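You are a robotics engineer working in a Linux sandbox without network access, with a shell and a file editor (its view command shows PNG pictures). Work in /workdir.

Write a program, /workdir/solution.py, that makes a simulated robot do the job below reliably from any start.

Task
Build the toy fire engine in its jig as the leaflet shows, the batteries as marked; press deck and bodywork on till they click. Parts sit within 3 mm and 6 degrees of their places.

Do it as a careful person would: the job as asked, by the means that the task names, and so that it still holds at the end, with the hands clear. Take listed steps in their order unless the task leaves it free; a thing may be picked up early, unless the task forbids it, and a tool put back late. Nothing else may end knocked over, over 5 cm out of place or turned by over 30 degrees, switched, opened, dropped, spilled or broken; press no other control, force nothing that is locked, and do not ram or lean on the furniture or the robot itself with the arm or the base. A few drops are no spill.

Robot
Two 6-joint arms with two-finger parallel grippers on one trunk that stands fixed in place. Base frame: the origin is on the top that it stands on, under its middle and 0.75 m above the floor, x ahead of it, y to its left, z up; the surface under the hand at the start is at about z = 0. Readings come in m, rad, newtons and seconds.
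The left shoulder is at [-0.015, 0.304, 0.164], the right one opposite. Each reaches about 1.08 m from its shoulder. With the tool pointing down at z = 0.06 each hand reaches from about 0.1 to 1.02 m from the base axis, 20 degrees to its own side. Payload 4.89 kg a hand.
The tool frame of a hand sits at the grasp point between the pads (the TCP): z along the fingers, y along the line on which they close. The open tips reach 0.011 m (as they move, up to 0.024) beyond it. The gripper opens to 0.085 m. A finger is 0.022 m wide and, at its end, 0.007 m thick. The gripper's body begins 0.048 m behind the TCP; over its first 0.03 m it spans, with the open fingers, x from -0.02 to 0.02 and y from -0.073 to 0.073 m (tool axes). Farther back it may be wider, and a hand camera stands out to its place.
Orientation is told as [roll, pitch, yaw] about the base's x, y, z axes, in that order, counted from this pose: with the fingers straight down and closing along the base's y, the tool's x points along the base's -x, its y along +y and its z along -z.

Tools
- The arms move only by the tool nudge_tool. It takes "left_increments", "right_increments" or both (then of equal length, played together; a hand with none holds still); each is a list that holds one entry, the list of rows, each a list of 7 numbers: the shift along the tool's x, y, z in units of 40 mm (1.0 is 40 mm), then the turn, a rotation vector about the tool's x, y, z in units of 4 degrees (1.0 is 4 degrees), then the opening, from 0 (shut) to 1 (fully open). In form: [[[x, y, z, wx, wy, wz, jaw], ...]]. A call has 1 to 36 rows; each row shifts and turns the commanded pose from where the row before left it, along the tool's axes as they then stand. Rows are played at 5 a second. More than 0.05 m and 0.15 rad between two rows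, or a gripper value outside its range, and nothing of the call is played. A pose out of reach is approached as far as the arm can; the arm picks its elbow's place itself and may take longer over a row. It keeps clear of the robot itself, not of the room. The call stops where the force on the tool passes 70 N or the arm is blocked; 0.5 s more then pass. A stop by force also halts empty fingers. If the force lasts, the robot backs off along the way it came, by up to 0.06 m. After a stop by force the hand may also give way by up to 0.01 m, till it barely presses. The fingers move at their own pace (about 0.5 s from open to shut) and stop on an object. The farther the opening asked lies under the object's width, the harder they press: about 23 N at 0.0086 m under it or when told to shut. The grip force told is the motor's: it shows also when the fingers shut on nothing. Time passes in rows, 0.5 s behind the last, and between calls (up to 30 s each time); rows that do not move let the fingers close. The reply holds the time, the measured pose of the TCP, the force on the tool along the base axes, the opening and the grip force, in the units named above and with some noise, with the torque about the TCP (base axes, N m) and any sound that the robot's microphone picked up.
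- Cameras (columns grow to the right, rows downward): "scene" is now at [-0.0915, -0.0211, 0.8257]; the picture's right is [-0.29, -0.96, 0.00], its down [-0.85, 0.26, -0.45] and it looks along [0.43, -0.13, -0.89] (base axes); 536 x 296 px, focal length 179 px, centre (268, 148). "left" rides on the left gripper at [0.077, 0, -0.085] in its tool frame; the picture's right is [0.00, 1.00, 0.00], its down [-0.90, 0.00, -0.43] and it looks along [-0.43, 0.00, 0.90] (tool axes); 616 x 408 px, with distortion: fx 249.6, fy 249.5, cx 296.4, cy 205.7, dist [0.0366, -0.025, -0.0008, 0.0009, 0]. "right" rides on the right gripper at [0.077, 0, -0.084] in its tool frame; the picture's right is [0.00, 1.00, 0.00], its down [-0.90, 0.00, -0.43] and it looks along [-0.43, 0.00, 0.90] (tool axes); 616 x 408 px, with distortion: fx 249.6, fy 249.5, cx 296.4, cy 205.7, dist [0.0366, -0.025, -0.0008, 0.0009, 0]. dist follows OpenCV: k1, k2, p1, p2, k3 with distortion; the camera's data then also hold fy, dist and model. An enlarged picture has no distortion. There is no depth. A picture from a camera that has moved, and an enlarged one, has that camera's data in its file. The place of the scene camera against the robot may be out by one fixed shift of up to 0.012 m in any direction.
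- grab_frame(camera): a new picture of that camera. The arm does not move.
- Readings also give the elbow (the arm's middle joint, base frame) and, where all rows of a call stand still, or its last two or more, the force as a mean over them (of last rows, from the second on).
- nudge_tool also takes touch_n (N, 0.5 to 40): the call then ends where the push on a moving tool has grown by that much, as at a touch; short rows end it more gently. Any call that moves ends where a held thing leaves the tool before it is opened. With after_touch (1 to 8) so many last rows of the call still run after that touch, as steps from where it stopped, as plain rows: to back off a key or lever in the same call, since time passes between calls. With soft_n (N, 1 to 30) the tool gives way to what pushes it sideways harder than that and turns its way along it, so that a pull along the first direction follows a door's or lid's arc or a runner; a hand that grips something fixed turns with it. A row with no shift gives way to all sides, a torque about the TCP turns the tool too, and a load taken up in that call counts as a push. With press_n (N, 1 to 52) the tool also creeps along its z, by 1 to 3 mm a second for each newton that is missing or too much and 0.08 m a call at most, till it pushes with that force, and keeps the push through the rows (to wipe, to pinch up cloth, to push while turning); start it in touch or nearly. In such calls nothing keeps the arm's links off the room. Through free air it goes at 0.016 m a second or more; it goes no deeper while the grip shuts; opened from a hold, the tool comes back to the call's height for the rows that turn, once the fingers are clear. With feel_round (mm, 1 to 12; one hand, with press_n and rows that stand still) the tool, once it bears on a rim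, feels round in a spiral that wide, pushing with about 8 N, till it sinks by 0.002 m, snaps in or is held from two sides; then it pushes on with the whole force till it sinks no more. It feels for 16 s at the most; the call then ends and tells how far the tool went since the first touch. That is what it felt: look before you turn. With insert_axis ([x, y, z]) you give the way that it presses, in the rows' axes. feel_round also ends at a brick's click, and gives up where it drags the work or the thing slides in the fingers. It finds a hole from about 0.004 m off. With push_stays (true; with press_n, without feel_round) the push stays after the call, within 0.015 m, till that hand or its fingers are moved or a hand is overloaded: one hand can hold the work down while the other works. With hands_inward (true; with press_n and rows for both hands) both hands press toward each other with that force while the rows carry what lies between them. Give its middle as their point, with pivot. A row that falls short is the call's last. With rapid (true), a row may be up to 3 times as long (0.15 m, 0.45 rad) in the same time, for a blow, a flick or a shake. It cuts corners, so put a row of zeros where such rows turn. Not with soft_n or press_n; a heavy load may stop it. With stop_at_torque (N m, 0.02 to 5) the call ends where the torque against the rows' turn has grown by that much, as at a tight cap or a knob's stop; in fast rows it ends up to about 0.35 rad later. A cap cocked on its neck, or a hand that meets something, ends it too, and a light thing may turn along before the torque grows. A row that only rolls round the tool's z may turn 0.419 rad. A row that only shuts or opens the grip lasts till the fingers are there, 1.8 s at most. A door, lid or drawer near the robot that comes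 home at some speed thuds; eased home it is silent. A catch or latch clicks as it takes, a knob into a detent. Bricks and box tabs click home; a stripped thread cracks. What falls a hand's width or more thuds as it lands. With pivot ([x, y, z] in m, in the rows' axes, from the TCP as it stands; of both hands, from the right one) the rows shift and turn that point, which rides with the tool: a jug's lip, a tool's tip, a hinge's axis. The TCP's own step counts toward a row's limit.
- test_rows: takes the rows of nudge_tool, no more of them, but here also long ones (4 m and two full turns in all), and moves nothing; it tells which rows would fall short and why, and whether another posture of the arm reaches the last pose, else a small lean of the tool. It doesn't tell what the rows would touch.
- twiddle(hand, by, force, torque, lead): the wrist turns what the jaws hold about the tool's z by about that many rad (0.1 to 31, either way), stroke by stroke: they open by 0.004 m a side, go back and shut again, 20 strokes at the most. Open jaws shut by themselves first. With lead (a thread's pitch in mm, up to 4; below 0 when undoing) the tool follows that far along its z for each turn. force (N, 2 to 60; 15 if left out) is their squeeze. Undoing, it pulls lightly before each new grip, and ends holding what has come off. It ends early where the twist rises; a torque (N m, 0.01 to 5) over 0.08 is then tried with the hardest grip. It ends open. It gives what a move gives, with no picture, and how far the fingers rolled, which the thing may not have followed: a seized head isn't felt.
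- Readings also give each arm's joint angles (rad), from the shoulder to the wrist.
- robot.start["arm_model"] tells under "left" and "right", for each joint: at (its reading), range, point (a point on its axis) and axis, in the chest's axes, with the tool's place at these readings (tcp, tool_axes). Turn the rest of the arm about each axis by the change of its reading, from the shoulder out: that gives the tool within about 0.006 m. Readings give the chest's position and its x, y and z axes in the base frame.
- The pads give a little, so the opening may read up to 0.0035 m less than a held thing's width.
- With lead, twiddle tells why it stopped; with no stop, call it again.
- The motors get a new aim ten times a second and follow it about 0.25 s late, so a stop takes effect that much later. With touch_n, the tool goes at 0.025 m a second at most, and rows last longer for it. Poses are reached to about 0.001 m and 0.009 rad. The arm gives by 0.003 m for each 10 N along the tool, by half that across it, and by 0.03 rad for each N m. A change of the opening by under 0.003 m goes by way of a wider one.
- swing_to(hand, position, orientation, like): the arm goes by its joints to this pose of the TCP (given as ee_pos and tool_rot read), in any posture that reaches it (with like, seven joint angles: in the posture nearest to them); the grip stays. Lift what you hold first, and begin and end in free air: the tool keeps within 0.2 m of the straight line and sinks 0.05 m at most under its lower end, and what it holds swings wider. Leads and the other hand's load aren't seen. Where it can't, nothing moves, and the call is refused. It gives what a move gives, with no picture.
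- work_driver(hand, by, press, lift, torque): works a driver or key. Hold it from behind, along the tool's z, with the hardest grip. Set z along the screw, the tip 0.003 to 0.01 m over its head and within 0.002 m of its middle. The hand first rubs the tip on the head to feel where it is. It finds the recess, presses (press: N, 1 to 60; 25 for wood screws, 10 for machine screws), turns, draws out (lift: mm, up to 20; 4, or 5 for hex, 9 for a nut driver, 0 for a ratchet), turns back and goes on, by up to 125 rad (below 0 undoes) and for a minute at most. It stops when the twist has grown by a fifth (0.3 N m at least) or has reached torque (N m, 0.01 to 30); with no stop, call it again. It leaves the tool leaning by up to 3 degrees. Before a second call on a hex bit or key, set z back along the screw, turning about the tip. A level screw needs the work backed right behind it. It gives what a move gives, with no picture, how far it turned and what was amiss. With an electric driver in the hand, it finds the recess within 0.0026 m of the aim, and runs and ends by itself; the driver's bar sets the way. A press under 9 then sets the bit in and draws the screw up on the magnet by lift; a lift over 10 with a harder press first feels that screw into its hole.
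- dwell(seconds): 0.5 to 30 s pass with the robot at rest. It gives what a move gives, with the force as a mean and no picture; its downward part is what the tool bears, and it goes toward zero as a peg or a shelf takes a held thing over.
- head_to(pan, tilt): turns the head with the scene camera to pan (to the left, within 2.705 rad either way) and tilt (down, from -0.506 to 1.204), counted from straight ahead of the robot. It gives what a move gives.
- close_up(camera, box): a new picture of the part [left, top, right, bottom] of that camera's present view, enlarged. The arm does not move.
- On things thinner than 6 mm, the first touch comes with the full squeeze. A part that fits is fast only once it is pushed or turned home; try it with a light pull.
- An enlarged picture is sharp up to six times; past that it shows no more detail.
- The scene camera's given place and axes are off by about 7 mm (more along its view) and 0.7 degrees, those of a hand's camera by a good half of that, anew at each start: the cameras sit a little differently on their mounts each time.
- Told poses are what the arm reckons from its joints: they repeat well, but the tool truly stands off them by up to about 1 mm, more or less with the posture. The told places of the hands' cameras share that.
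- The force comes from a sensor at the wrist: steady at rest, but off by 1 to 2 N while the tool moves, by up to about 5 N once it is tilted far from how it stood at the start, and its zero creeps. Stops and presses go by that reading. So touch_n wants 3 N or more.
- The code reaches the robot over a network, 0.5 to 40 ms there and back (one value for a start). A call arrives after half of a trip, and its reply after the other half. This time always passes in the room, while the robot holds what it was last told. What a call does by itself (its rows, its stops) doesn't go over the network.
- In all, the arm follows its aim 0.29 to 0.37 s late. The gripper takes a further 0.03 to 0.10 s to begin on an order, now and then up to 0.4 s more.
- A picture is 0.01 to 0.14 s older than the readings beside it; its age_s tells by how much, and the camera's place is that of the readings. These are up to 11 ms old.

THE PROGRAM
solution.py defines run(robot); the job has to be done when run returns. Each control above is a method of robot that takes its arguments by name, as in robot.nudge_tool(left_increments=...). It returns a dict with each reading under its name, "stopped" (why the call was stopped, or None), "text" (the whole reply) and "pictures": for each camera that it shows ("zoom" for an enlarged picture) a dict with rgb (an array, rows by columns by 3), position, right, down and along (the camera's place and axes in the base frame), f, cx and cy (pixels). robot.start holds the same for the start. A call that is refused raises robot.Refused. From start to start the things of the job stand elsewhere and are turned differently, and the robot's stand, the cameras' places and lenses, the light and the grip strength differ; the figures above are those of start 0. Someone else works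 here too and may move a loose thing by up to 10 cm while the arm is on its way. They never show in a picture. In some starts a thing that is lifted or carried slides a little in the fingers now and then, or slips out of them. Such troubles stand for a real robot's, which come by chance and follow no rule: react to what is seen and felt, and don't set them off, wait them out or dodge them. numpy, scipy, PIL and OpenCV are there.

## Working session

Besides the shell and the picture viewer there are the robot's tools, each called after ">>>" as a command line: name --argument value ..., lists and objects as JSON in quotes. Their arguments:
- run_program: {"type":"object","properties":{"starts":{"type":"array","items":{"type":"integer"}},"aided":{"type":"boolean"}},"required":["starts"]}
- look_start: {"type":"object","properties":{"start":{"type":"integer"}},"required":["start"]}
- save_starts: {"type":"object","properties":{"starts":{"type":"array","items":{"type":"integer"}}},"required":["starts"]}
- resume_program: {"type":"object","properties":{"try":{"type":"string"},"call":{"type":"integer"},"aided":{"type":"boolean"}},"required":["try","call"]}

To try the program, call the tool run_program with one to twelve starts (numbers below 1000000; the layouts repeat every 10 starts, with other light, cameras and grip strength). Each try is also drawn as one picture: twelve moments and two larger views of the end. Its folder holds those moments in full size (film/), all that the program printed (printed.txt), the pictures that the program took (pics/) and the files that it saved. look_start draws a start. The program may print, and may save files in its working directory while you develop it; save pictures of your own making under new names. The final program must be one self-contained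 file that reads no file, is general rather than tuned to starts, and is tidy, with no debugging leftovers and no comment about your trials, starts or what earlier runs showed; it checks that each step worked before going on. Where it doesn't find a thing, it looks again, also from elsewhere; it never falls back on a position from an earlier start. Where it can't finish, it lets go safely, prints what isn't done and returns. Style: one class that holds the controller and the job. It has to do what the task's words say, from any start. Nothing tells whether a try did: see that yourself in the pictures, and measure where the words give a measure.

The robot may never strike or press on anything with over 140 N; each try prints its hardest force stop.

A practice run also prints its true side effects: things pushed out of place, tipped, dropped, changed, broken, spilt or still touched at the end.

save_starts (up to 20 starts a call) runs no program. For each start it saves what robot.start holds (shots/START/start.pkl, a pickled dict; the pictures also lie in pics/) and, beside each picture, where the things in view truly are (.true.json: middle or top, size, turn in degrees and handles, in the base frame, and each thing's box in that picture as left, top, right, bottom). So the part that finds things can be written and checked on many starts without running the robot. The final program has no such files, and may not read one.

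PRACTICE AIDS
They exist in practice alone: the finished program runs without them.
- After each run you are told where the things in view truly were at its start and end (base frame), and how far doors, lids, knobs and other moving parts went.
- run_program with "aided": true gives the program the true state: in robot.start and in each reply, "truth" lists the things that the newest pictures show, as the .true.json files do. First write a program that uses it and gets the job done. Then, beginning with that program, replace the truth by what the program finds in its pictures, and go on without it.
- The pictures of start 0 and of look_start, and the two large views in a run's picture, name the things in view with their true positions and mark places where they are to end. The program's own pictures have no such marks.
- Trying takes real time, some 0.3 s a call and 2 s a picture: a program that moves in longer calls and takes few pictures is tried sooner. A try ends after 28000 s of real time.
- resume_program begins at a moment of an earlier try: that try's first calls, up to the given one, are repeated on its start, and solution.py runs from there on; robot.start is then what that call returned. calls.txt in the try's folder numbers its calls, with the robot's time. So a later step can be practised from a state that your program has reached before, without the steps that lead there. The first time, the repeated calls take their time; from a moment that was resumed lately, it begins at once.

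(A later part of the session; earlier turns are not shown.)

```bash
cd /workdir && sed -n '/^110 close_up/,/^119 /p;/^140 close_up/,/^148 /p;/^155 close_up/,/^163 /p;/^185 close_up/,/^193 /p' runs/035_start181/log.txt | cut -c1-190; grep -h "TRUE held axle" runs/035_*/log.txt runs/033_*/log.txt | awk '{print $4}' | tr -d '[,' | tr '\n' ' '
```

```text
110 close_up right
   rec 110 axle (63.2,-118.5,-0.1 y117.4) -> (64.7,-119.4,0.0 y116.8) q 0.61
   rec 110 lightbar (120.0,-30.0,0.0 y-150.0) -> (120.4,-30.4,0.0 y-149.9) q 0.37
   TRUE loose axle [0.2, -0.5, 0.3] yaw 0.2 tilt 0
112 t215.6 nudge r 2  (32.9,-135.1,77.2 y116.6) F [-0.7, -0.3, 0.6] w30.3 g0 
113 t217.2 nudge r 2 {'touch_n': 4} (32.7,-135.7,57.2 y116.6) F [-0.2, 0.2, -0.5] w30.3 g0 
114 t218.2 nudge r 1  (32.6,-135.7,57.2 y116.6) F [-0.7, 0.1, 0.1] w17.7 g0 
115 t219.2 nudge r 1  (32.6,-135.7,57.2 y116.6) F [-1.1, 0.3, 0.1] w14.1 g33 
117 t221.3 nudge r 14  (118.0,-147.7,141.1 y105.3) F [-0.1, -0.1, 0.3] w4.8 g0 stopped in row 8 (right hand): the held thing left the tool; the commanded pose is now the measured one
118 t222.3 nudge r 2  (118.2,-148.7,181.1 y105.3) F [-0.2, 0.3, -0.2] w4.8 g0 
120 t226.7 nudge r 19  (185.8,-239.4,269.3 y-0.1) F [-0.3, -0.6, -0.3] w85.2 g0 
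121 grab_frame right
123 t228.9 nudge r 6  (95.0,-139.2,270.0 y0.0) F [0.1, -1.1, -0.3] w85.2 g0 
124 grab_frame right
126 t231.1 nudge r 6  (184.6,-38.1,269.9 y0.0) F [0.4, -0.6, 0.0] w85.2 g0 
127 grab_frame right
  identify axle ['(22.8,-139.8,-0.3 y115.0)']
129 t236.7 nudge r 9  (79.6,-116.0,96.1 y2.4) F [-0.4, 0.1, 0.3] w85.2 g0 
130 close_up right
132 t239.6 nudge r 11  (79.0,-163.4,96.1 y-2.2) F [0.7, -0.7, 0.0] w85.2 g0 
133 close_up right
135 t247.7 nudge r 36  (-55.7,-188.5,299.3 y83.7) F [-0.3, -0.6, -0.2] w85.2 g0 
136 t248.6 nudge r 2  (-56.6,-188.2,299.3 y83.7) F [-0.1, -0.2, 0.7] w85.2 g0 
137 close_up right
found axle 127 (24.1,-139.5,0.0 y115.0) up [0.0, -0.0, 1.0] err [-0.0, 0.0, 0.0] yaw 115.0 tilt 6
carry failed axle 137 ng left the tool; the commanded pose is 
  PICK axle right cost 0.2 lean 0 room 6.0 at (24.1,-139.5,0.0 y115.0) goal (274.3,-166.2,12.2 y-90.0) tilt 0 w 14
139 t260.4 nudge r 11  (-8.9,-154.1,95.0 y114.7) F [0.0, -0.2, 0.1] w30.0 g0 
140 close_up right
140 close_up right
   rec 140 axle (24.1,-139.5,0.0 y115.0) -> (24.1,-139.2,-0.1 y114.8) q 0.61
   rec 140 axle (24.1,-139.5,0.0 y115.0) -> (24.1,-139.2,-0.1 y114.8) q 0.61
   TRUE loose axle [0.2, -0.0, 0.4] yaw 0.2 tilt 6
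   TRUE loose axle [0.2, -0.0, 0.4] yaw 0.2 tilt 6
142 t261.6 nudge r 2  (-8.9,-153.9,76.7 y114.7) F [-0.7, -0.1, -0.6] w30.0 g0 
142 t261.6 nudge r 2  (-8.9,-153.9,76.7 y114.7) F [-0.7, -0.1, -0.6] w30.0 g0 
143 t263.2 nudge r 2 {'touch_n': 4} (-9.1,-154.4,57.0 y114.7) F [-0.3, 0.8, -0.2] w30.0 g0 
143 t263.2 nudge r 2 {'touch_n': 4} (-9.1,-154.4,57.0 y114.7) F [-0.3, 0.8, -0.2] w30.0 g0 
144 t264.1 nudge r 1  (-8.8,-154.6,57.0 y114.7) F [-0.4, -0.1, 0.0] w17.1 g0 
144 t264.1 nudge r 1  (-8.8,-154.6,57.0 y114.7) F [-0.4, -0.1, 0.0] w17.1 g0 
145 t265.1 nudge r 1  (-8.8,-154.6,57.0 y114.7) F [0.1, 0.1, -0.1] w14.1 g35 
145 t265.1 nudge r 1  (-8.8,-154.6,57.0 y114.7) F [0.1, 0.1, -0.1] w14.1 g35 
147 t268.8 nudge r 15  (238.6,-166.2,94.2 y90.3) F [-0.5, 0.1, -0.7] w14.1 g35 
147 t268.8 nudge r 15  (238.6,-166.2,94.2 y90.3) F [-0.5, 0.1, -0.7] w14.1 g35 
148 close_up right
148 close_up right
   fit 148 axle d [-0.5, 0.2, -0.0] [0.0, 0.0, 0.0] q 0.10
   fit 148 axle d [-0.0, 0.1, 11.1] [0.0, -0.0, -0.0] q 0.09
   TRUE held axle [-16.2, -0.4, 0.2] yaw 0.7 tilt 48
  SET rear axle False [0.3, 0.2, 25.0] calls 1
put back axle 148
149 t272.2 nudge r 13  (-8.2,-153.7,71.1 y114.5) F [0.1, 0.2, -0.1] w14.1 g36 
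150 t274.7 nudge r 11 {'touch_n': 4} (-8.1,-153.1,56.9 y114.5) F [-0.4, 0.0, 0.6] w14.1 g35 stopped in row 10 (right hand): TOUCH
151 t276.0 nudge r 1  (-8.1,-153.1,56.9 y114.5) F [-0.5, -0.4, -0.3] w18.9 g0 
152 t277.2 nudge r 3  (-8.4,-153.4,94.3 y114.5) F [-0.5, 0.3, 0.1] w18.9 g0 
  PICK axle right cost 0.3 lean 0 room 6.0 at (406.0,213.7,-0.1 y131.4) goal (274.3,-166.2,12.2 y-90.0) tilt 0 w 14
154 t283.5 nudge r 25  (431.6,238.8,94.1 y131.3) F [-0.4, -0.3, 0.2] w29.7 g0 
155 close_up right
155 close_up right
   rec 155 axle (406.0,213.7,-0.1 y131.4) -> (405.4,214.5,-0.0 y131.8) q 0.62
   rec 155 axle (406.0,213.7,-0.1 y131.4) -> (405.4,214.5,-0.0 y131.8) q 0.62
   TRUE loose axle [-1.4, -0.8, 0.3] yaw 0.2 tilt 0
   TRUE loose axle [-1.4, -0.8, 0.3] yaw 0.2 tilt 0
157 t284.7 nudge r 2  (431.8,238.9,76.6 y132.0) F [-0.3, 0.4, 0.6] w29.7 g0 
157 t284.7 nudge r 2  (431.8,238.9,76.6 y132.0) F [-0.3, 0.4, 0.6] w29.7 g0 
158 t286.3 nudge r 2 {'touch_n': 4} (432.0,239.0,56.6 y132.0) F [0.0, -0.1, 0.2] w29.7 g0 
158 t286.3 nudge r 2 {'touch_n': 4} (432.0,239.0,56.6 y132.0) F [0.0, -0.1, 0.2] w29.7 g0 
159 t287.3 nudge r 1  (432.0,239.0,56.6 y132.0) F [-0.3, -0.1, 0.1] w16.8 g0 
159 t287.3 nudge r 1  (432.0,239.0,56.6 y132.0) F [-0.3, -0.1, 0.1] w16.8 g0 
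160 t288.3 nudge r 1  (432.0,239.0,56.5 y132.0) F [0.1, -0.2, 0.3] w14.1 g39 
160 t288.3 nudge r 1  (432.0,239.0,56.5 y132.0) F [0.1, -0.2, 0.3] w14.1 g39 
162 t290.2 nudge r 19  (415.3,184.8,141.0 y128.9) F [-0.2, -0.1, 0.6] w3.6 g0 stopped in row 7 (right hand): the held thing left the tool; the commanded pose is now the measured one
162 t290.2 nudge r 19  (415.3,184.8,141.0 y128.9) F [-0.2, -0.1, 0.6] w3.6 g0 stopped in row 7 (right hand): the held thing left the tool; the commanded pose is now the measured one
163 t291.2 nudge r 2  (415.3,185.8,180.5 y129.0) F [0.1, 0.1, -0.5] w3.6 g0 
163 t291.2 nudge r 2  (415.3,185.8,180.5 y129.0) F [0.1, 0.1, -0.5] w3.6 g0 
165 t296.3 nudge r 22  (420.4,61.8,269.0 y0.3) F [0.1, -0.1, -0.4] w85.2 g0 
166 grab_frame right
168 t298.5 nudge r 6  (329.8,162.4,269.7 y0.4) F [-0.5, -0.8, 0.9] w85.2 g0 
169 grab_frame right
170 t305.9 nudge r 32  (-249.5,-704.4,359.0 y-137.3) F [0.7, 0.2, -0.1] w85.2 g0 
172 t312.3 nudge l 29  (419.9,262.0,270.7 y0.2) F [-0.8, 2.0, 1.0] w85.2 g0 
173 grab_frame left
  identify axle ['(434.8,240.7,-0.0 y132.0)']
175 t316.4 nudge l 6  (430.4,241.5,118.6 y0.2) F [-0.7, 0.5, 0.9] w85.2 g0 
176 close_up left
178 t318.8 nudge l 9  (467.8,276.3,104.5 y0.3) F [-1.6, 2.4, 1.4] w85.2 g0 
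179 close_up left
181 t321.9 nudge l 12  (467.3,205.4,105.2 y0.0) F [0.3, 0.8, 0.7] w85.2 g0 
182 close_up left
found axle 173 (434.7,240.4,0.0 y131.9) up [0.0, -0.0, 1.0] err [-1.0, -1.0, 0.0] yaw 132.0 tilt 2
carry failed axle 182 ng left the tool; the commanded pose is 
  PICK axle left cost 0.1 lean 0 room 6.0 at (434.7,240.4,0.0 y131.9) goal (274.3,-166.2,12.2 y-90.0) tilt 0 w 14
184 t334.0 nudge l 17  (407.9,216.3,94.3 y-47.9) F [-1.0, 0.0, 0.5] w30.3 g0 
185 close_up left
185 close_up left
   rec 185 axle (434.7,240.4,0.0 y131.9) -> (434.8,240.1,0.6 y132.1) q 0.63
   rec 185 axle (434.7,240.4,0.0 y131.9) -> (434.8,240.1,0.6 y132.1) q 0.63
   TRUE loose axle [-0.3, 1.3, -0.2] yaw -0.1 tilt 2
   TRUE loose axle [-0.3, 1.3, -0.2] yaw -0.1 tilt 2
187 t335.2 nudge l 2  (408.1,215.9,77.9 y-47.9) F [-0.8, 0.1, 0.8] w30.3 g0 
187 t335.2 nudge l 2  (408.1,215.9,77.9 y-47.9) F [-0.8, 0.1, 0.8] w30.3 g0 
188 t336.8 nudge l 2 {'touch_n': 4} (408.1,215.9,57.2 y-47.9) F [-0.7, 1.3, -0.2] w30.3 g0 
188 t336.8 nudge l 2 {'touch_n': 4} (408.1,215.9,57.2 y-47.9) F [-0.7, 1.3, -0.2] w30.3 g0 
189 t337.8 nudge l 1  (408.1,215.8,57.2 y-47.9) F [-0.3, 0.4, 0.3] w17.1 g0 
189 t337.8 nudge l 1  (408.1,215.8,57.2 y-47.9) F [-0.3, 0.4, 0.3] w17.1 g0 
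190 t338.8 nudge l 1  (408.1,215.8,57.1 y-47.9) F [-0.7, 0.4, 0.2] w13.5 g34 
190 t338.8 nudge l 1  (408.1,215.8,57.1 y-47.9) F [-0.7, 0.4, 0.2] w13.5 g34 
192 t343.3 nudge l 19  (238.3,-166.1,95.2 y-90.1) F [-1.0, -0.2, -0.2] w13.5 g34 
192 t343.3 nudge l 19  (238.3,-166.1,95.2 y-90.1) F [-1.0, -0.2, -0.2] w13.5 g34 
193 close_up left
193 close_up left
   fit 193 axle d [1.2, -0.1, 0.0] [-0.0, -0.0, -0.0] q 0.13
   fit 193 axle d [0.1, 0.1, 7.8] [-0.0, -0.0, -0.1] q 0.13
   TRUE held axle [-13.2, -0.4, -0.4] yaw 0.1 tilt 37
  SET rear axle False [0.0, 0.2, 26.4] calls 1
put back axle 193
194 t347.4 nudge l 17  (408.0,216.4,70.9 y-48.1) F [-0.7, -0.4, 0.1] w13.5 g34 
195 t349.6 nudge l 11 {'touch_n': 4} (408.1,216.4,60.2 y-48.1) F [-1.5, 0.0, 0.6] w13.5 g34 stopped in row 8 (left hand): TOUCH
196 t350.9 nudge l 1  (408.1,216.4,60.2 y-48.1) F [-1.2, -0.1, 0.5] w18.9 g0 
197 t352.1 nudge l 3  (408.1,216.3,97.7 y-48.1) F [-0.7, 0.3, 0.2] w18.9 g0 
  PICK axle left cost 0.4 lean 1 room 6.0 at (163.7,-219.8,0.1 y1.3) goal (274.3,-166.2,12.2 y-90.0) tilt 0 w 14
199 t356.5 nudge l 17  (165.9,-258.6,96.2 y1.3) F [-0.5, -0.1, -0.1] w29.7 g0 
200 close_up left
   rec 200 axle (163.7,-219.8,0.1 y1.3) -> (164.8,-220.3,0.3 y2.6) q 0.60
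   TRUE loose axle [-0.8, -0.7, 0.0] yaw 0.4 tilt 0
202 t357.7 nudge l 2  (167.1,-256.2,77.3 y3.0) F [-0.5, 0.1, -0.1] w29.7 g0 
203 t359.3 nudge l 2 {'touch_n': 4} (167.1,-256.0,57.1 y2.9) F [-1.6, 0.1, 0.3] w29.7 g0 
204 t360.3 nudge l 1  (167.1,-256.0,57.1 y2.9) F [-1.7, 0.2, 0.1] w16.8 g0 
205 t361.3 nudge l 1  (167.1,-255.9,57.1 y2.9) F [-1.4, 0.4, 0.7] w13.5 g39 
207 t366.1 nudge l 21  (238.1,-166.1,94.2 y-89.8) F [-1.4, 1.1, -0.3] w13.5 g39 
208 close_up left
   fit 208 axle d [-1.3, 0.1, 0.0] [0.0, 0.1, 0.0] q 0.16
   fit 208 axle d [-0.0, -0.2, -7.5] [-0.1, 0.0, 0.1] q 0.22
   TRUE held axle [-4.3, -0.2, -1.2] yaw -0.2 tilt 11
  SET rear axle False [-0.2, 0.7, 25.2] calls 1
put back axle 208
209 t370.8 nudge l 19  (167.3,-256.5,71.1 y2.6) F [-1.0, 0.6, 0.3] w13.5 g39 
210 t373.1 nudge l 10 {'touch_n': 4} (167.3,-256.1,57.2 y2.5) F [-0.5, 1.0, 0.3] w13.5 g39 stopped in row 9 (left hand): TOUCH
211 t374.1 nudge l 1  (167.3,-256.1,57.2 y2.5) F [-0.5, 0.8, -0.1] w18.3 g0 
212 t375.3 nudge l 3  (167.2,-256.4,95.6 y2.5) F [-1.5, -0.6, 0.1] w18.9 g0 
  PICK axle left cost 0.4 lean 0 room 6.0 at (164.8,-220.3,0.3 y2.6) goal (274.3,-166.2,12.2 y-90.0) tilt 0 w 14
214 t381.9 nudge l 28  (167.3,-256.1,94.8 y-177.4) F [-0.6, -0.5, 0.6] w29.7 g0 
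215 close_up left
   rec 215 axle (164.8,-220.3,0.3 y2.6) -> (160.4,-219.8,0.1 y2.4) q 0.60
   TRUE loose axle [-0.4, -0.2, -0.8] yaw 0.6 tilt 11
217 t383.1 nudge l 2  (162.1,-256.3,77.2 y-177.4) F [-1.5, 1.1, 0.3] w29.7 g0 
218 t384.7 nudge l 2 {'touch_n': 4} (162.9,-255.9,56.8 y-177.4) F [-0.2, 0.6, 0.8] w29.7 g0 
219 t385.7 nudge l 1  (162.9,-255.9,56.8 y-177.4) F [-0.8, 0.8, 1.0] w16.5 g0 
220 t386.7 nudge l 1  (163.0,-255.9,56.8 y-177.4) F [-0.1, 0.7, 0.6] w13.5 g40 
222 t391.5 nudge l 21  (310.2,-165.6,94.2 y-90.2) F [-0.6, 0.7, -0.2] w13.5 g40 
223 close_up left
   fit 223 axle d [-0.8, -0.0, 0.0] [-0.0, 0.0, -0.0] q 0.66
   fit 223 axle d [-0.6, 0.1, -0.0] [-0.2, 0.0, -0.2] q 0.65
   fit 223 engine d [0.5, -0.1, -0.0] [0.0, 0.0, -0.0] q 0.43
   TRUE held axle [-0.5, -0.2, -0.2] yaw 0.2 tilt 11
224 t393.2 nudge l 2 {'touch_n': 6} (311.1,-165.2,83.6 y-90.2) F [-0.8, 1.3, 0.1] w13.5 g40 
225 t394.8 nudge l 5 {'touch_n': 5} (311.2,-165.2,75.5 y-90.2) F [-0.8, -0.1, 0.3] w13.5 g40 
226 t396.5 nudge l 6 {'touch_n': 5} (311.4,-165.1,69.6 y-90.2) F [-0.5, 0.2, 1.3] w13.5 g39 stopped in row 6 (left hand): TOUCH
  SET rear axle True [1.1, -0.0, 0.7] calls 4
227 t397.7 nudge l 1  (311.3,-165.1,69.6 y-90.2) F [-0.1, 0.4, 0.3] w18.3 g0 
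228 t398.9 nudge l 3  (310.8,-165.0,114.7 y-90.2) F [0.0, 0.6, 0.3] w18.9 g0 
230 t400.1 nudge l 3  (273.9,-161.4,129.8 y-90.2) F [-0.4, 1.1, 0.9] w85.2 g0 
231 close_up left
233 t402.1 nudge l 7  (239.6,-198.7,116.7 y-90.0) F [0.8, -0.2, 0.0] w85.2 g0 
234 close_up left
   fit 231 engine d [0.3, -0.9, -0.0] [-0.0, -0.0, 0.1] q 0.43
   fit 234 engine d [-0.4, -0.3, -0.1] [0.0, 0.0, 0.0] q 0.44
   fit 231 234 axle d [-0.4, 0.9, 0.2] [0.2, -0.0, -0.1] q 0.63
   TRUE seated axle [0.1, 0.0, 0.1] yaw 0.1 tilt 15
== middle axle (call 234, t 402, wall 639)
  PICK axle left cost 0.5 lean 0 room 6.0 at (434.8,240.1,0.6 y-47.9) goal (274.3,-238.2,12.2 y-90.0) tilt 0 w 14
236 t410.9 nudge l 36  (460.2,265.1,94.2 y132.1) F [-0.7, 0.0, 0.6] w29.7 g0 
237 t411.9 nudge l 2  (460.1,264.9,94.2 y132.1) F [-0.4, -0.2, 0.9] w29.7 g0 
238 close_up left
   rec 238 axle (434.8,240.1,0.6 y-47.9) -> (434.0,242.4,0.4 y-47.8) q 0.62
   TRUE loose axle [0.3, -0.3, -0.1] yaw -0.2 tilt 12
240 t413.1 nudge l 2  (459.8,266.0,77.6 y132.1) F [-0.6, 0.3, 0.5] w29.7 g0 
241 t414.7 nudge l 2 {'touch_n': 4} (460.0,266.0,57.3 y132.1) F [-0.5, 0.1, 0.4] w29.7 g0 
242 t415.7 nudge l 1  (460.0,265.9,57.3 y132.1) F [-0.4, 0.0, 0.1] w16.8 g0 
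243 t416.6 nudge l 1  (460.0,265.9,57.3 y132.1) F [-0.5, 0.4, 0.2] w13.5 g39 
245 t421.5 nudge l 21  (311.3,-238.7,93.4 y90.4) F [-0.8, 0.7, -0.8] w13.5 g39 
246 close_up left
   fit 246 axle d [-0.5, -0.3, 0.0] [-0.0, 0.1, -0.0] q 0.62
   fit 246 axle d [-0.1, 0.0, -0.8] [0.1, 0.0, 0.0] q 0.68
   fit 246 engine d [-0.4, -0.1, 0.5] [-0.0, 0.0, 0.1] q 0.48
   TRUE held axle [-1.2, 0.3, -1.3] yaw -0.4 tilt 11
247 t423.3 nudge l 2 {'touch_n': 6} (311.7,-237.5,83.4 y90.4) F [-0.8, 0.1, 0.4] w13.5 g38 
248 t424.7 nudge l 4 {'touch_n': 5} (311.3,-237.1,75.3 y89.9) F [-0.9, 0.7, 0.5] w13.5 g38 
249 t426.4 nudge l 6 {'touch_n': 5} (311.3,-237.4,70.2 y89.9) F [-0.7, 0.6, 0.6] w13.5 g39 stopped in row 6 (left hand): TOUCH
  SET middle axle True [1.0, 0.8, 1.2] calls 4
250 t427.4 nudge l 1  (311.3,-237.4,70.2 y89.9) F [-1.0, 0.5, 0.0] w18.9 g0 
251 t428.6 nudge l 3  (311.2,-237.3,116.3 y89.9) F [-0.8, 0.8, -0.2] w18.9 g0 
253 t429.9 nudge l 3  (274.3,-243.7,129.3 y90.0) F [-0.5, 0.4, 0.3] w84.9 g0 
254 close_up left
256 t431.9 nudge l 7  (238.9,-205.8,116.9 y90.0) F [-1.6, 1.3, 0.1] w84.9 g0 
257 close_up left
   fit 254 engine d [-0.1, -0.1, 0.5] [0.0, 0.0, 0.1] q 0.47
   fit 257 engine d [0.3, 0.7, -0.6] [0.0, -0.0, 0.0] q 0.52
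   fit 254 257 axle d [-0.0, 0.5, 0.0] [1.0, -0.0, -0.0] q 0.57
   TRUE seated axle [-0.1, 0.1, 0.1] yaw 0.0 tilt 15
== front axle (call 257, t 432, wall 677)
  PICK axle left cost 2.9 lean 30 room 6.0 at (24.1,-139.2,-0.1 y-65.2) goal (274.3,-380.2,12.2 y-90.0) tilt 0 w 14
259 t439.2 nudge l 28  (63.6,-140.4,96.0 y-65.2) F [-0.1, 0.7, 0.4] w29.7 g0 
260 close_up left
   rec 260 axle (24.1,-139.2,-0.1 y-65.2) -> (27.8,-142.5,-0.3 y-66.5) q 0.11
   TRUE loose axle [25.7, 1.3, 0.4] yaw 0.2 tilt 75
262 t443.2 nudge l 14  (56.5,-239.4,270.1 y-0.2) F [-0.8, 1.8, 0.9] w84.9 g0 
263 grab_frame left
265 t445.1 nudge l 5  (-51.1,-218.1,260.0 y0.8) F [-0.3, 1.1, 0.5] w84.9 g0 
266 grab_frame left
268 t447.1 nudge l 5  (44.6,-192.3,225.0 y0.9) F [-0.5, 1.7, -0.1] w84.9 g0 
269 grab_frame left
  identify axle ['(36.4,-161.0,-0.1 y114.7)']
271 t452.4 nudge l 7  (69.4,-196.5,104.9 y1.3) F [0.4, 1.3, 0.5] w84.9 g0 
272 close_up left
274 t455.2 nudge l 11  (101.7,-160.7,92.1 y0.9) F [-0.8, 3.6, 1.7] w84.9 g0 
275 close_up left
found axle 269 (36.1,-161.0,0.0 y114.9) up [0.0, 0.0, 1.0] err [-0.0, -1.0, 0.0] yaw 115.0 tilt 75
pick failed axle 275
  PICK axle left cost 1.2 lean 15 room 6.0 at (36.1,-161.0,0.0 y114.9) goal (274.3,-380.2,12.2 y-90.0) tilt 0 w 14
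277 t465.9 nudge l 19  (72.9,-154.1,96.9 y-65.3) F [0.2, 0.6, -0.3] w29.7 g0 
278 close_up left
   rec 278 axle (36.1,-161.0,0.0 y114.9) -> (36.0,-161.0,0.3 y114.7) q 0.63
   TRUE loose axle [-0.9, 0.4, -0.0] yaw 0.3 tilt 75
280 t467.1 nudge l 2  (72.2,-154.6,79.3 y-65.3) F [-1.0, 0.3, 0.4] w29.7 g0 
281 t468.8 nudge l 2 {'touch_n': 4} (72.3,-155.0,55.6 y-65.3) F [0.2, -0.1, 1.1] w29.7 g0 
< truncated lines 227-495 >
...lls 4
482 t783.4 nudge r 1  (270.3,-170.1,80.0 y-0.2) F [0.0, -1.1, 1.1] w31.2 g0 
483 t784.6 nudge r 3  (269.9,-170.0,129.0 y-0.2) F [0.2, -1.5, 1.3] w31.2 g0 
485 t786.2 nudge r 5  (324.9,-169.6,132.1 y-0.1) F [-0.1, -0.8, 0.3] w85.2 g0 
486 close_up right
488 t788.3 nudge r 7  (292.5,-134.6,144.4 y-0.3) F [-0.6, 0.0, 0.7] w85.2 g0 
489 close_up right
   fit 486 engine d [0.0, -0.3, 0.2] [-0.0, -0.0, -0.1] q 0.54
   fit 489 engine d [0.7, 0.1, 0.2] [-0.0, 0.0, -0.2] q 0.46
   fit 486 489 reel d [-0.1, 0.5, 0.2] [-0.4, -0.3, -0.0] q 0.59
   TRUE seated reel [0.6, 0.7, 0.2] yaw -55.8 tilt 0
== seat (call 489, t 788, wall 1229)
  PICK seat right cost 0.6 lean 0 room 6.0 at (162.7,-114.4,-0.0 y-45.7) goal (273.9,-368.8,58.3 y-90.2) tilt 0 w 40
491 t793.0 nudge r 15  (162.5,-115.4,92.5 y-45.6) F [-0.5, -0.7, 0.2] w56.4 g0 
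492 close_up right
   rec 492 seat (162.7,-114.4,-0.0 y-45.7) -> (164.2,-114.9,-0.2 y-45.4) q 0.48
   TRUE loose seat [-0.1, -0.2, 0.7] yaw 0.4 tilt 0
494 t794.7 nudge r 2  (163.7,-114.9,62.7 y-45.6) F [0.3, 0.0, 0.6] w56.4 g0 
495 t797.0 nudge r 3 {'touch_n': 4} (164.0,-115.0,23.8 y-45.6) F [-0.4, -0.7, 0.8] w56.4 g0 
496 t798.0 nudge r 1  (164.0,-115.0,23.8 y-45.6) F [-0.4, -1.0, 0.5] w43.2 g0 
497 t799.0 nudge r 1  (164.1,-115.0,23.8 y-45.6) F [0.0, -1.0, 0.9] w39.9 g39 
499 t803.1 nudge r 17  (274.5,-368.6,101.6 y-89.9) F [-0.3, -0.4, 0.5] w39.9 g39 
500 close_up right
   fit 500 seat d [0.0, 0.0, 0.0] [0.0, 0.9, -0.0] q 0.39
   fit 500 seat d [-0.3, -0.1, 0.8] [0.0, 0.0, -0.0] q 0.38
   fit 500 engine d [0.1, 0.4, 0.0] [-0.0, 0.0, 0.1] q 0.56
   TRUE held seat [0.4, 0.5, -0.1] yaw -0.1 tilt 1
501 t804.9 nudge r 2 {'touch_n': 6} (274.6,-368.4,90.4 y-89.9) F [0.3, -1.9, 0.1] w39.9 g39 
502 t805.9 nudge r 2 {'touch_n': 5} (274.1,-369.3,88.4 y-89.9) F [0.5, -0.8, 0.8] w39.9 g39 
503 t807.1 nudge r 6 {'touch_n': 5} (274.5,-369.0,87.0 y-89.9) F [0.4, 0.3, 0.1] w39.9 g40 stopped in row 4 (right hand): TOUCH
504 t808.7 nudge r 6 {'touch_n': 10} (274.7,-368.9,82.7 y-90.4) F [0.7, -0.9, 2.1] w39.9 g39 stopped in row 5 (right hand): TOUCH
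  SET seat True [0.8, -0.1, 0.4] calls 5
505 t809.7 nudge r 1  (274.7,-368.8,82.6 y-90.4) F [0.5, -0.8, 0.8] w45.3 g0 
506 t810.9 nudge r 3  (274.2,-368.6,122.9 y-90.4) F [0.3, -0.6, 0.0] w45.3 g0 
508 t812.3 nudge r 4  (273.7,-364.1,170.4 y-90.4) F [0.6, -1.0, 0.0] w85.2 g0 
509 close_up right
511 t814.4 nudge r 7  (309.0,-402.2,158.0 y-90.5) F [1.1, -1.2, 0.3] w85.2 g0 
512 close_up right
   fit 509 engine d [-0.2, 0.4, 0.3] [-0.0, 0.0, -0.1] q 0.53
   fit 512 engine d [-0.5, -0.1, 0.3] [-0.0, -0.0, 0.0] q 0.46
   fit 509 512 seat d [-0.0, -0.1, -0.0] [0.2, 0.1, -0.3] q 0.47
   TRUE seated seat [0.3, 1.1, 1.2] yaw 0.3 tilt 0
== tank (call 512, t 814, wall 1280)
  PICK tank right cost 0.6 lean 0 room 6.0 at (364.3,-490.8,0.0 y92.0) goal (274.2,-273.0,52.0 y-90.2) tilt 0 w 56
514 t817.9 nudge r 9  (364.4,-489.8,103.0 y-87.9) F [-0.4, -1.3, 0.4] w72.3 g0 
515 close_up right
   rec 515 tank (364.3,-490.8,0.0 y92.0) -> (364.6,-491.6,-0.7 y92.1) q 0.63
   TRUE loose tank [-0.4, -0.4, 0.7] yaw -0.1 tilt 0
517 t819.1 nudge r 2  (364.9,-491.6,82.5 y-87.9) F [-0.1, -0.2, 0.7] w72.3 g0 
518 t821.7 nudge r 3 {'touch_n': 4} (364.6,-491.5,39.2 y-87.9) F [-0.2, -1.0, 1.2] w72.3 g0 
519 t822.9 nudge r 1  (364.6,-491.5,39.2 y-87.9) F [-0.4, -0.8, 1.2] w59.1 g0 
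520 t823.9 nudge r 1  (364.7,-491.5,39.4 y-87.9) F [-0.5, -0.5, 2.3] w56.1 g37 
522 t831.8 nudge r 36  (274.1,-273.8,134.4 y90.0) F [0.1, -0.5, -0.1] w56.1 g37 
523 t832.8 nudge r 2  (274.1,-273.8,134.6 y90.0) F [0.5, -0.9, -0.1] w56.1 g37 
524 close_up right
   fit 524 tank d [0.4, 0.3, -0.0] [-0.0, -0.1, -0.0] q 0.55
   fit 524 tank d [0.4, 0.2, -0.6] [-0.0, 0.1, -0.0] q 0.62
   fit 524 tank d [0.3, 0.2, -0.7] [-0.0, 0.3, -0.0] q 0.56
   fit 524 tank d [0.4, 0.2, -0.8] [-0.0, 0.4, -0.0] q 0.44
   fit 524 engine d [-0.1, -0.2, -0.0] [-0.0, 0.0, 0.0] q 0.45
   TRUE held tank [-0.3, 0.1, 0.5] yaw -0.0 tilt 0
525 t835.7 nudge r 3 {'touch_n': 6} (274.0,-273.6,102.3 y90.0) F [-0.3, -0.5, -0.7] w56.1 g37 
526 t836.9 nudge r 3 {'touch_n': 5} (274.2,-273.6,97.8 y90.0) F [0.1, -0.4, -0.3] w56.1 g37 
527 t838.6 nudge r 20 {'touch_n': 3} (274.4,-273.6,96.6 y90.0) F [-0.2, -1.1, 0.1] w56.1 g37 stopped in row 6 (right hand): TOUCH
528 t841.8 nudge r 19 {'touch_n': 5} (274.4,-273.6,91.4 y90.0) F [-0.5, 0.1, -1.1] w56.1 g37 heard: snap | stopped in row 13 (right hand): TOUCH
  SET tank True [0.2, -0.5, -0.7] calls 5
529 t843.2 nudge r 1  (274.5,-273.7,92.6 y90.0) F [-0.3, -0.5, 1.2] w60.9 g0 
530 t844.4 nudge r 3  (274.0,-273.4,134.2 y90.0) F [0.1, -0.9, 0.0] w60.9 g0 
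532 t845.6 nudge r 3  (274.4,-277.6,177.3 y90.0) F [-0.1, -1.1, 0.4] w84.9 g0 
533 close_up right
535 t847.7 nudge r 7  (309.7,-240.4,164.4 y89.9) F [-0.2, -0.1, 1.0] w84.9 g0 
536 close_up right
   fit 533 engine d [-0.2, -0.3, -0.1] [-0.0, -0.0, -0.0] q 0.61
   fit 536 engine d [0.0, -0.3, 0.2] [0.0, 0.0, 0.1] q 0.44
   fit 533 536 tank d [0.3, 0.2, 0.1] [0.3, 0.1, 0.1] q 0.56
   TRUE seated tank [0.9, 0.5, 0.0] yaw 0.1 tilt 0
== cab (call 536, t 848, wall 1340)
  PICK cab right cost 0.8 lean 0 room 6.0 at (352.0,-700.8,-0.0 y51.8) goal (273.9,-379.0,52.0 y-90.2) tilt 0 w 56
538 t852.8 nudge r 15  (350.1,-700.7,103.6 y51.8) F [0.3, -0.5, 1.4] w72.0 g0 
539 close_up right
   rec 539 cab (352.0,-700.8,-0.0 y51.8) -> (353.5,-701.4,-0.1 y51.8) q 0.72
   TRUE loose cab [-0.7, -0.0, -0.1] yaw 0.2 tilt 0
541 t854.4 nudge r 2  (352.4,-701.5,84.4 y51.8) F [-0.3, -0.9, 1.1] w72.0 g0 
542 t856.7 nudge r 3 {'touch_n': 4} (352.7,-701.2,46.1 y51.8) F [-0.4, -1.6, 0.7] w72.0 g0 
543 t857.7 nudge r 1  (352.7,-701.2,46.1 y51.8) F [-0.2, -1.5, 0.6] w58.8 g0 
544 t858.6 nudge r 1  (352.7,-701.2,46.3 y51.8) F [0.5, -1.5, 1.7] w56.1 g38 
546 t865.7 nudge r 30  (274.6,-378.9,151.5 y-90.4) F [-0.6, -1.2, 0.6] w56.1 g38 
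547 close_up right
   fit 547 cab d [0.4, 0.1, -0.0] [0.0, 0.3, -0.0] q 0.60
   fit 547 cab d [0.5, 0.1, -0.1] [0.0, 0.0, -0.1] q 0.59
   fit 547 engine d [0.9, 0.3, -0.2] [0.0, 0.0, 0.1] q 0.61
   TRUE held cab [-0.2, 0.4, 0.7] yaw 0.4 tilt 0
548 t867.5 nudge r 2 {'touch_n': 6} (274.0,-379.7,141.2 y-90.4) F [-0.3, -1.4, -0.1] w56.1 g38 
549 t871.9 nudge r 19 {'touch_n': 5} (274.6,-380.0,104.5 y-89.9) F [-0.7, 0.3, 0.1] w56.1 g38 
550 t873.5 nudge r 20 {'touch_n': 3} (274.8,-379.9,102.9 y-90.0) F [0.1, -0.6, 1.2] w56.1 g38 stopped in row 5 (right hand): TOUCH
551 t876.7 nudge r 19 {'touch_n': 5} (274.5,-379.2,98.3 y-90.0) F [0.2, 1.6, -1.5] w56.1 g38 heard: snap | stopped in row 13 (right hand): TOUCH
  SET cab True [0.6, -0.5, -0.1] calls 5
552 t877.7 nudge r 1  (274.5,-379.3,99.4 y-90.0) F [-0.3, -0.7, 0.5] w60.9 g0 
553 t879.1 nudge r 4  (274.1,-379.0,172.9 y-90.0) F [0.3, -0.7, 0.0] w60.9 g0 
555 t880.3 nudge r 3  (274.1,-374.1,177.8 y-90.0) F [0.0, -1.3, 0.5] w84.9 g0 
556 close_up right
558 t882.3 nudge r 7  (309.1,-411.9,164.9 y-90.1) F [0.5, -1.2, 0.8] w84.9 g0 
559 close_up right
   fit 556 engine d [0.3, -0.0, -0.3] [-0.0, 0.0, 0.1] q 0.63
   fit 559 engine d [-0.5, -0.5, -0.3] [-0.0, 0.0, 0.1] q 0.47
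   fit 556 559 cab d [-0.0, -0.0, 0.1] [-0.6, 0.5, -0.1] q 0.67
   TRUE seated cab [1.2, 1.4, -0.3] yaw 0.2 tilt 0
== turntable (call 559, t 882, wall 1403)
  PICK turntable right cost 0.5 lean 0 room 6.0 at (403.7,-344.8,0.0 y135.8) goal (274.6,-223.1,96.0 y-90.1) tilt 0 w 38
561 t887.2 nudge r 15  (403.5,-344.6,93.1 y-44.4) F [0.1, -1.2, 0.8] w54.0 g0 
562 close_up right
   rec 562 turntable (403.7,-344.8,0.0 y135.8) -> (404.0,-345.2,0.1 y131.1) q 0.62
   TRUE loose turntable [0.1, -0.1, -0.1] yaw -0.1 tilt 0
564 t889.0 nudge r 2  (403.9,-345.3,55.1 y-48.6) F [-0.2, -0.7, 1.2] w54.0 g0 
565 t891.0 nudge r 3 {'touch_n': 4} (404.2,-345.1,24.8 y-48.6) F [-0.7, -0.2, 0.5] w54.0 g0 
566 t891.9 nudge r 1  (404.2,-345.1,24.8 y-48.6) F [-0.8, -0.1, 0.3] w40.8 g0 
567 t892.9 nudge r 1  (404.2,-345.1,24.9 y-48.6) F [-0.1, -1.2, 0.8] w38.1 g38 
569 t899.5 nudge r 29  (274.8,-223.1,141.6 y90.0) F [-0.5, -1.0, 0.6] w38.1 g39 
570 close_up right
   fit 570 turntable d [0.9, 0.1, 0.0] [-0.0, 0.3, 0.0] q 0.54
   fit 570 turntable d [0.6, 0.1, 0.4] [0.0, 0.0, 0.0] q 0.50
   fit 570 engine d [-0.5, -0.1, 0.1] [0.0, 0.0, -0.1] q 0.67
   TRUE held turntable [0.2, -0.3, 0.2] yaw 0.3 tilt 0
571 t901.5 nudge r 2 {'touch_n': 6} (274.1,-222.6,131.1 y90.0) F [-0.6, -1.2, 0.8] w38.1 g39 
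572 t902.7 nudge r 3 {'touch_n': 5} (274.5,-222.9,126.2 y90.0) F [0.0, -1.3, 0.6] w38.1 g39 
573 t905.7 nudge r 20 {'touch_n': 3} (274.4,-223.5,122.2 y90.0) F [-0.4, -0.7, 1.5] w38.1 g39 stopped in row 12 (right hand): TOUCH
574 t907.6 nudge r 12 {'touch_n': 5} (274.3,-222.7,121.1 y90.0) F [-1.0, -1.4, 2.0] w38.1 g38 heard: snap | stopped in row 7 (right hand): TOUCH
  SET turntable True [-0.3, 0.3, 0.3] calls 5
575 t908.6 nudge r 1  (274.3,-222.7,121.1 y90.0) F [-0.7, -0.9, 1.2] w42.9 g0 
576 t909.8 nudge r 3  (274.3,-222.9,163.0 y90.0) F [-0.9, -1.5, 0.2] w42.9 g0 
578 t911.0 nudge r 3  (274.6,-228.7,203.5 y90.0) F [-0.5, -1.1, 0.3] w84.9 g0 
579 close_up right
581 t913.0 nudge r 7  (309.5,-190.0,191.5 y90.6) F [-0.3, -0.3, 0.9] w84.9 g0 
582 close_up right
   fit 579 engine d [-1.0, 0.1, 0.1] [-0.0, -0.0, -0.1] q 0.61
   fit 582 engine d [0.0, 0.0, 0.3] [0.0, 0.0, -0.0] q 0.53
   fit 579 582 turntable d [0.1, -0.2, 0.3] [-0.3, -0.6, 0.3] q 0.59
   TRUE seated turntable [-0.3, 0.6, -0.1] yaw -0.1 tilt 0
== lightbar (call 582, t 913, wall 1465)
  PICK lightbar right cost 0.8 lean 0 room 6.0 at (120.0,-30.0,0.0 y-150.0) goal (273.6,-391.8,104.0 y-90.2) tilt 0 w 44
584 t920.2 nudge r 24  (119.4,-30.3,92.6 y-149.9) F [0.2, -0.2, 0.7] w60.0 g0 
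585 close_up right
   rec 585 lightbar (120.0,-30.0,0.0 y-150.0) -> (120.5,-30.4,0.2 y-149.7) q 0.45
   TRUE loose lightbar [-0.6, -0.1, 0.2] yaw -0.3 tilt 0
587 t921.3 nudge r 2  (120.4,-31.0,44.2 y-149.9) F [0.3, -1.2, 0.4] w60.0 g0 
588 t922.9 nudge r 2 {'touch_n': 4} (120.7,-30.7,23.9 y-149.9) F [-0.2, -0.8, 0.8] w60.0 g0 
589 t923.9 nudge r 1  (120.7,-30.7,23.9 y-149.9) F [0.0, -1.0, 0.3] w46.8 g0 
590 t924.9 nudge r 1  (120.6,-30.7,23.9 y-149.9) F [0.0, -0.8, 0.8] w44.1 g41 
592 t930.9 nudge r 26  (273.9,-391.6,147.2 y90.1) F [0.2, -0.9, 0.0] w44.1 g41 
593 close_up right
   fit 593 lightbar d [0.8, 0.2, 0.0] [0.0, 0.0, -0.0] q 0.40
   fit 593 lightbar d [-0.1, 0.2, 1.4] [0.0, -0.0, -0.0] q 0.40
   fit 593 engine d [-0.8, 0.3, 0.1] [-0.0, 0.0, 0.2] q 0.56
   TRUE held lightbar [-0.4, -0.1, -0.1] yaw -0.1 tilt 0
594 t933.0 nudge r 2 {'touch_n': 6} (274.5,-390.4,137.0 y90.1) F [0.9, -1.0, 1.1] w44.1 g41 
595 t934.0 nudge r 2 {'touch_n': 5} (274.6,-390.2,133.6 y90.1) F [0.3, -0.9, 0.5] w44.1 g41 
596 t935.9 nudge r 20 {'touch_n': 3} (274.6,-391.1,131.5 y90.1) F [-0.6, -1.1, -0.1] w44.1 g41 stopped in row 7 (right hand): TOUCH
597 t939.0 nudge r 17 {'touch_n': 5} (274.5,-391.2,128.0 y90.0) F [0.2, 0.1, 1.0] w44.1 g41 heard: snap | stopped in row 13 (right hand): TOUCH
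  SET lightbar True [0.9, 0.6, 0.3] calls 5
598 t940.3 nudge r 1  (274.5,-391.2,128.0 y90.0) F [0.4, -0.7, 0.1] w49.2 g0 
599 t941.5 nudge r 3  (274.4,-390.8,169.8 y90.0) F [-0.6, -0.6, 0.2] w49.2 g0 
601 t942.8 nudge r 3  (273.4,-396.7,207.8 y90.0) F [-0.8, -0.5, 0.7] w85.2 g0 
602 close_up right
604 t944.8 nudge r 7  (238.7,-358.8,194.5 y89.6) F [-0.2, -0.5, 0.5] w85.2 g0 
605 close_up right
   fit 602 engine d [0.1, 0.1, 0.1] [-0.0, 0.0, 0.3] q 0.55
   fit 605 engine d [-0.0, 1.2, -0.0] [0.0, -0.0, 0.0] q 0.50
   fit 602 605 lightbar d [0.1, -0.2, 0.9] [0.5, -0.3, 0.1] q 0.54
   TRUE seated lightbar [0.1, 1.5, 0.3] yaw 0.2 tilt 0
== ladder (call 605, t 945, wall 1530)
  PICK ladder right cost 0.4 lean 0 room 6.0 at (473.0,-608.3,0.0 y-68.4) goal (274.5,-291.3,110.0 y-89.9) tilt 0 w 26
607 t953.9 nudge r 34  (457.8,-571.0,93.9 y-68.4) F [0.4, -1.6, 1.3] w42.0 g0 
608 close_up right
   rec 608 ladder (473.0,-608.3,0.0 y-68.4) -> (479.7,-620.7,-0.1 y-67.9) q 0.63
   TRUE loose ladder [0.4, 0.1, 0.0] yaw -0.1 tilt 0
610 t956.0 nudge r 2  (464.1,-584.2,44.4 y-67.9) F [-0.1, -0.5, 1.0] w42.0 g0 
611 t957.5 nudge r 2 {'touch_n': 4} (464.1,-583.9,25.3 y-67.9) F [0.0, -1.0, 0.7] w42.0 g0 
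612 t958.5 nudge r 1  (464.1,-583.9,25.3 y-67.9) F [-0.4, -0.8, 0.7] w28.8 g0 
613 t959.5 nudge r 1  (464.1,-583.9,25.3 y-67.9) F [0.0, -1.0, 0.6] w26.1 g38 
615 t964.2 nudge r 20  (274.9,-251.3,180.4 y-90.2) F [-0.1, -1.3, 0.3] w26.1 g39 
616 close_up right
   fit 616 ladder d [0.2, -0.1, 0.0] [-0.0, -0.1, 0.0] q 0.59
   fit 616 ladder d [0.1, -0.1, 0.1] [-0.0, -0.1, 0.1] q 0.59
   fit 616 ladder d [-0.2, -0.1, 0.6] [-0.0, 0.1, 0.1] q 0.60
   fit 616 ladder d [-0.1, -0.1, 0.6] [0.0, 0.2, 0.1] q 0.58
   fit 616 engine d [0.1, -0.1, -0.1] [-0.0, -0.0, 0.0] q 0.52
   TRUE held ladder [-0.3, 0.2, -0.1] yaw 0.2 tilt 0
617 t967.8 nudge r 3 {'touch_n': 6} (275.0,-251.3,145.3 y-90.2) F [0.0, -0.9, 0.0] w26.1 g37 
618 t970.2 nudge r 9 {'touch_n': 3} (274.9,-251.2,137.0 y-89.7) F [-0.1, -0.6, 0.6] w26.1 g37 
619 t971.1 nudge r 2 {'touch_n': 6} (274.9,-251.2,137.0 y-89.7) F [-0.3, -1.0, 0.7] w26.1 g38 
  SET ladder True [0.5, 0.2, 1.6] calls 4
620 t972.1 nudge r 1  (274.9,-251.2,137.0 y-89.7) F [-0.2, -1.1, 1.0] w30.9 g0 
621 t973.3 nudge r 3  (274.8,-251.0,178.8 y-89.7) F [-0.8, -1.0, 0.4] w30.9 g0 
623 t974.8 nudge r 4  (274.7,-285.6,212.0 y-89.7) F [-0.8, -0.9, 0.3] w85.2 g0 
624 close_up right
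626 t976.8 nudge r 7  (309.6,-324.0,198.8 y-90.1) F [0.8, -1.3, 1.1] w85.2 g0 
627 close_up right
   fit 624 engine d [-0.2, -0.2, 0.0] [-0.0, -0.0, 0.0] q 0.60
   fit 627 engine d [-0.3, -0.4, 0.2] [-0.0, 0.0, 0.1] q 0.42
   fit 624 627 ladder d [0.1, 0.5, 1.6] [-0.6, 0.0, 0.3] q 0.68
   fit 624 627 ladder d [0.2, 0.3, 1.5] [-0.8, 0.1, 0.3] q 0.53
   fit 624 627 ladder d [0.1, 0.4, 1.6] [-0.8, -0.0, 0.3] q 0.57
   fit 624 627 ladder d [0.2, 0.6, 1.6] [-0.7, 0.1, 0.3] q 0.57
   fit 624 627 ladder d [0.1, 0.6, 1.6] [-0.7, 0.1, 0.3] q 0.55
   TRUE seated ladder [-0.4, 1.2, 1.9] yaw 0.7 tilt 0
629 t981.8 nudge r 7  (274.2,-225.0,195.9 y-89.7) F [0.3, -0.4, 0.2] w0.0 g35 
630 t983.8 nudge r 2 {'touch_n': 5} (274.8,-224.8,161.1 y-90.2) F [0.2, -0.6, 1.1] w0.0 g34 
631 t985.4 nudge r 5 {'touch_n': 5} (274.8,-224.8,151.9 y-90.2) F [0.2, -0.6, 1.1] w0.0 g35 
632 t988.6 nudge r 20 {'touch_n': 3} (275.0,-224.9,147.3 y-90.2) F [0.0, -1.7, 1.5] w0.0 g35 stopped in row 13 (right hand): TOUCH
633 t990.5 nudge r 12 {'touch_n': 5} (275.0,-224.6,146.2 y-90.2) F [0.4, -1.1, 1.7] w0.0 g34 heard: snap | stopped in row 7 (right hand): TOUCH
634 t991.7 nudge r 3  (274.6,-224.7,196.2 y-89.7) F [-0.6, -0.8, -0.2] w0.0 g35 
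pressed ladder True 1 -> 0 634
636 t994.9 nudge r 13  (456.4,-563.4,359.7 y-19.7) F [-0.5, -0.5, 0.3] w85.2 g0 
calls 636 t 994.9 wall 1616
-1.0 -0.7 -0.7 -16.2 -13.2 -4.3 -0.5 -1.2 11.9 15.6 0.8 0.6 3.5 1.2 -0.5 0.2 0.0 0.2 -1.8 -0.6 -0.3 -0.0 0.7 -1.1 -0.8 0.3 -0.9 -1.1 -1.2 -0.9 -0.2 -0.6 0.2 0.2 -13.8 -0.7 -0.2 0.4 0.2 0.1 -0.1 0.7 -0.5 -0.4 -0.6 -0.7 -0.3 -0.2 -0.1 -0.4 -3.0 -0.9 -0.3 2.8 0.2 -0.5 0.2 0.1 -0.2 -0.2 -0.4 -0.3 -0.3 -0.5 0.1 -0.4 
```

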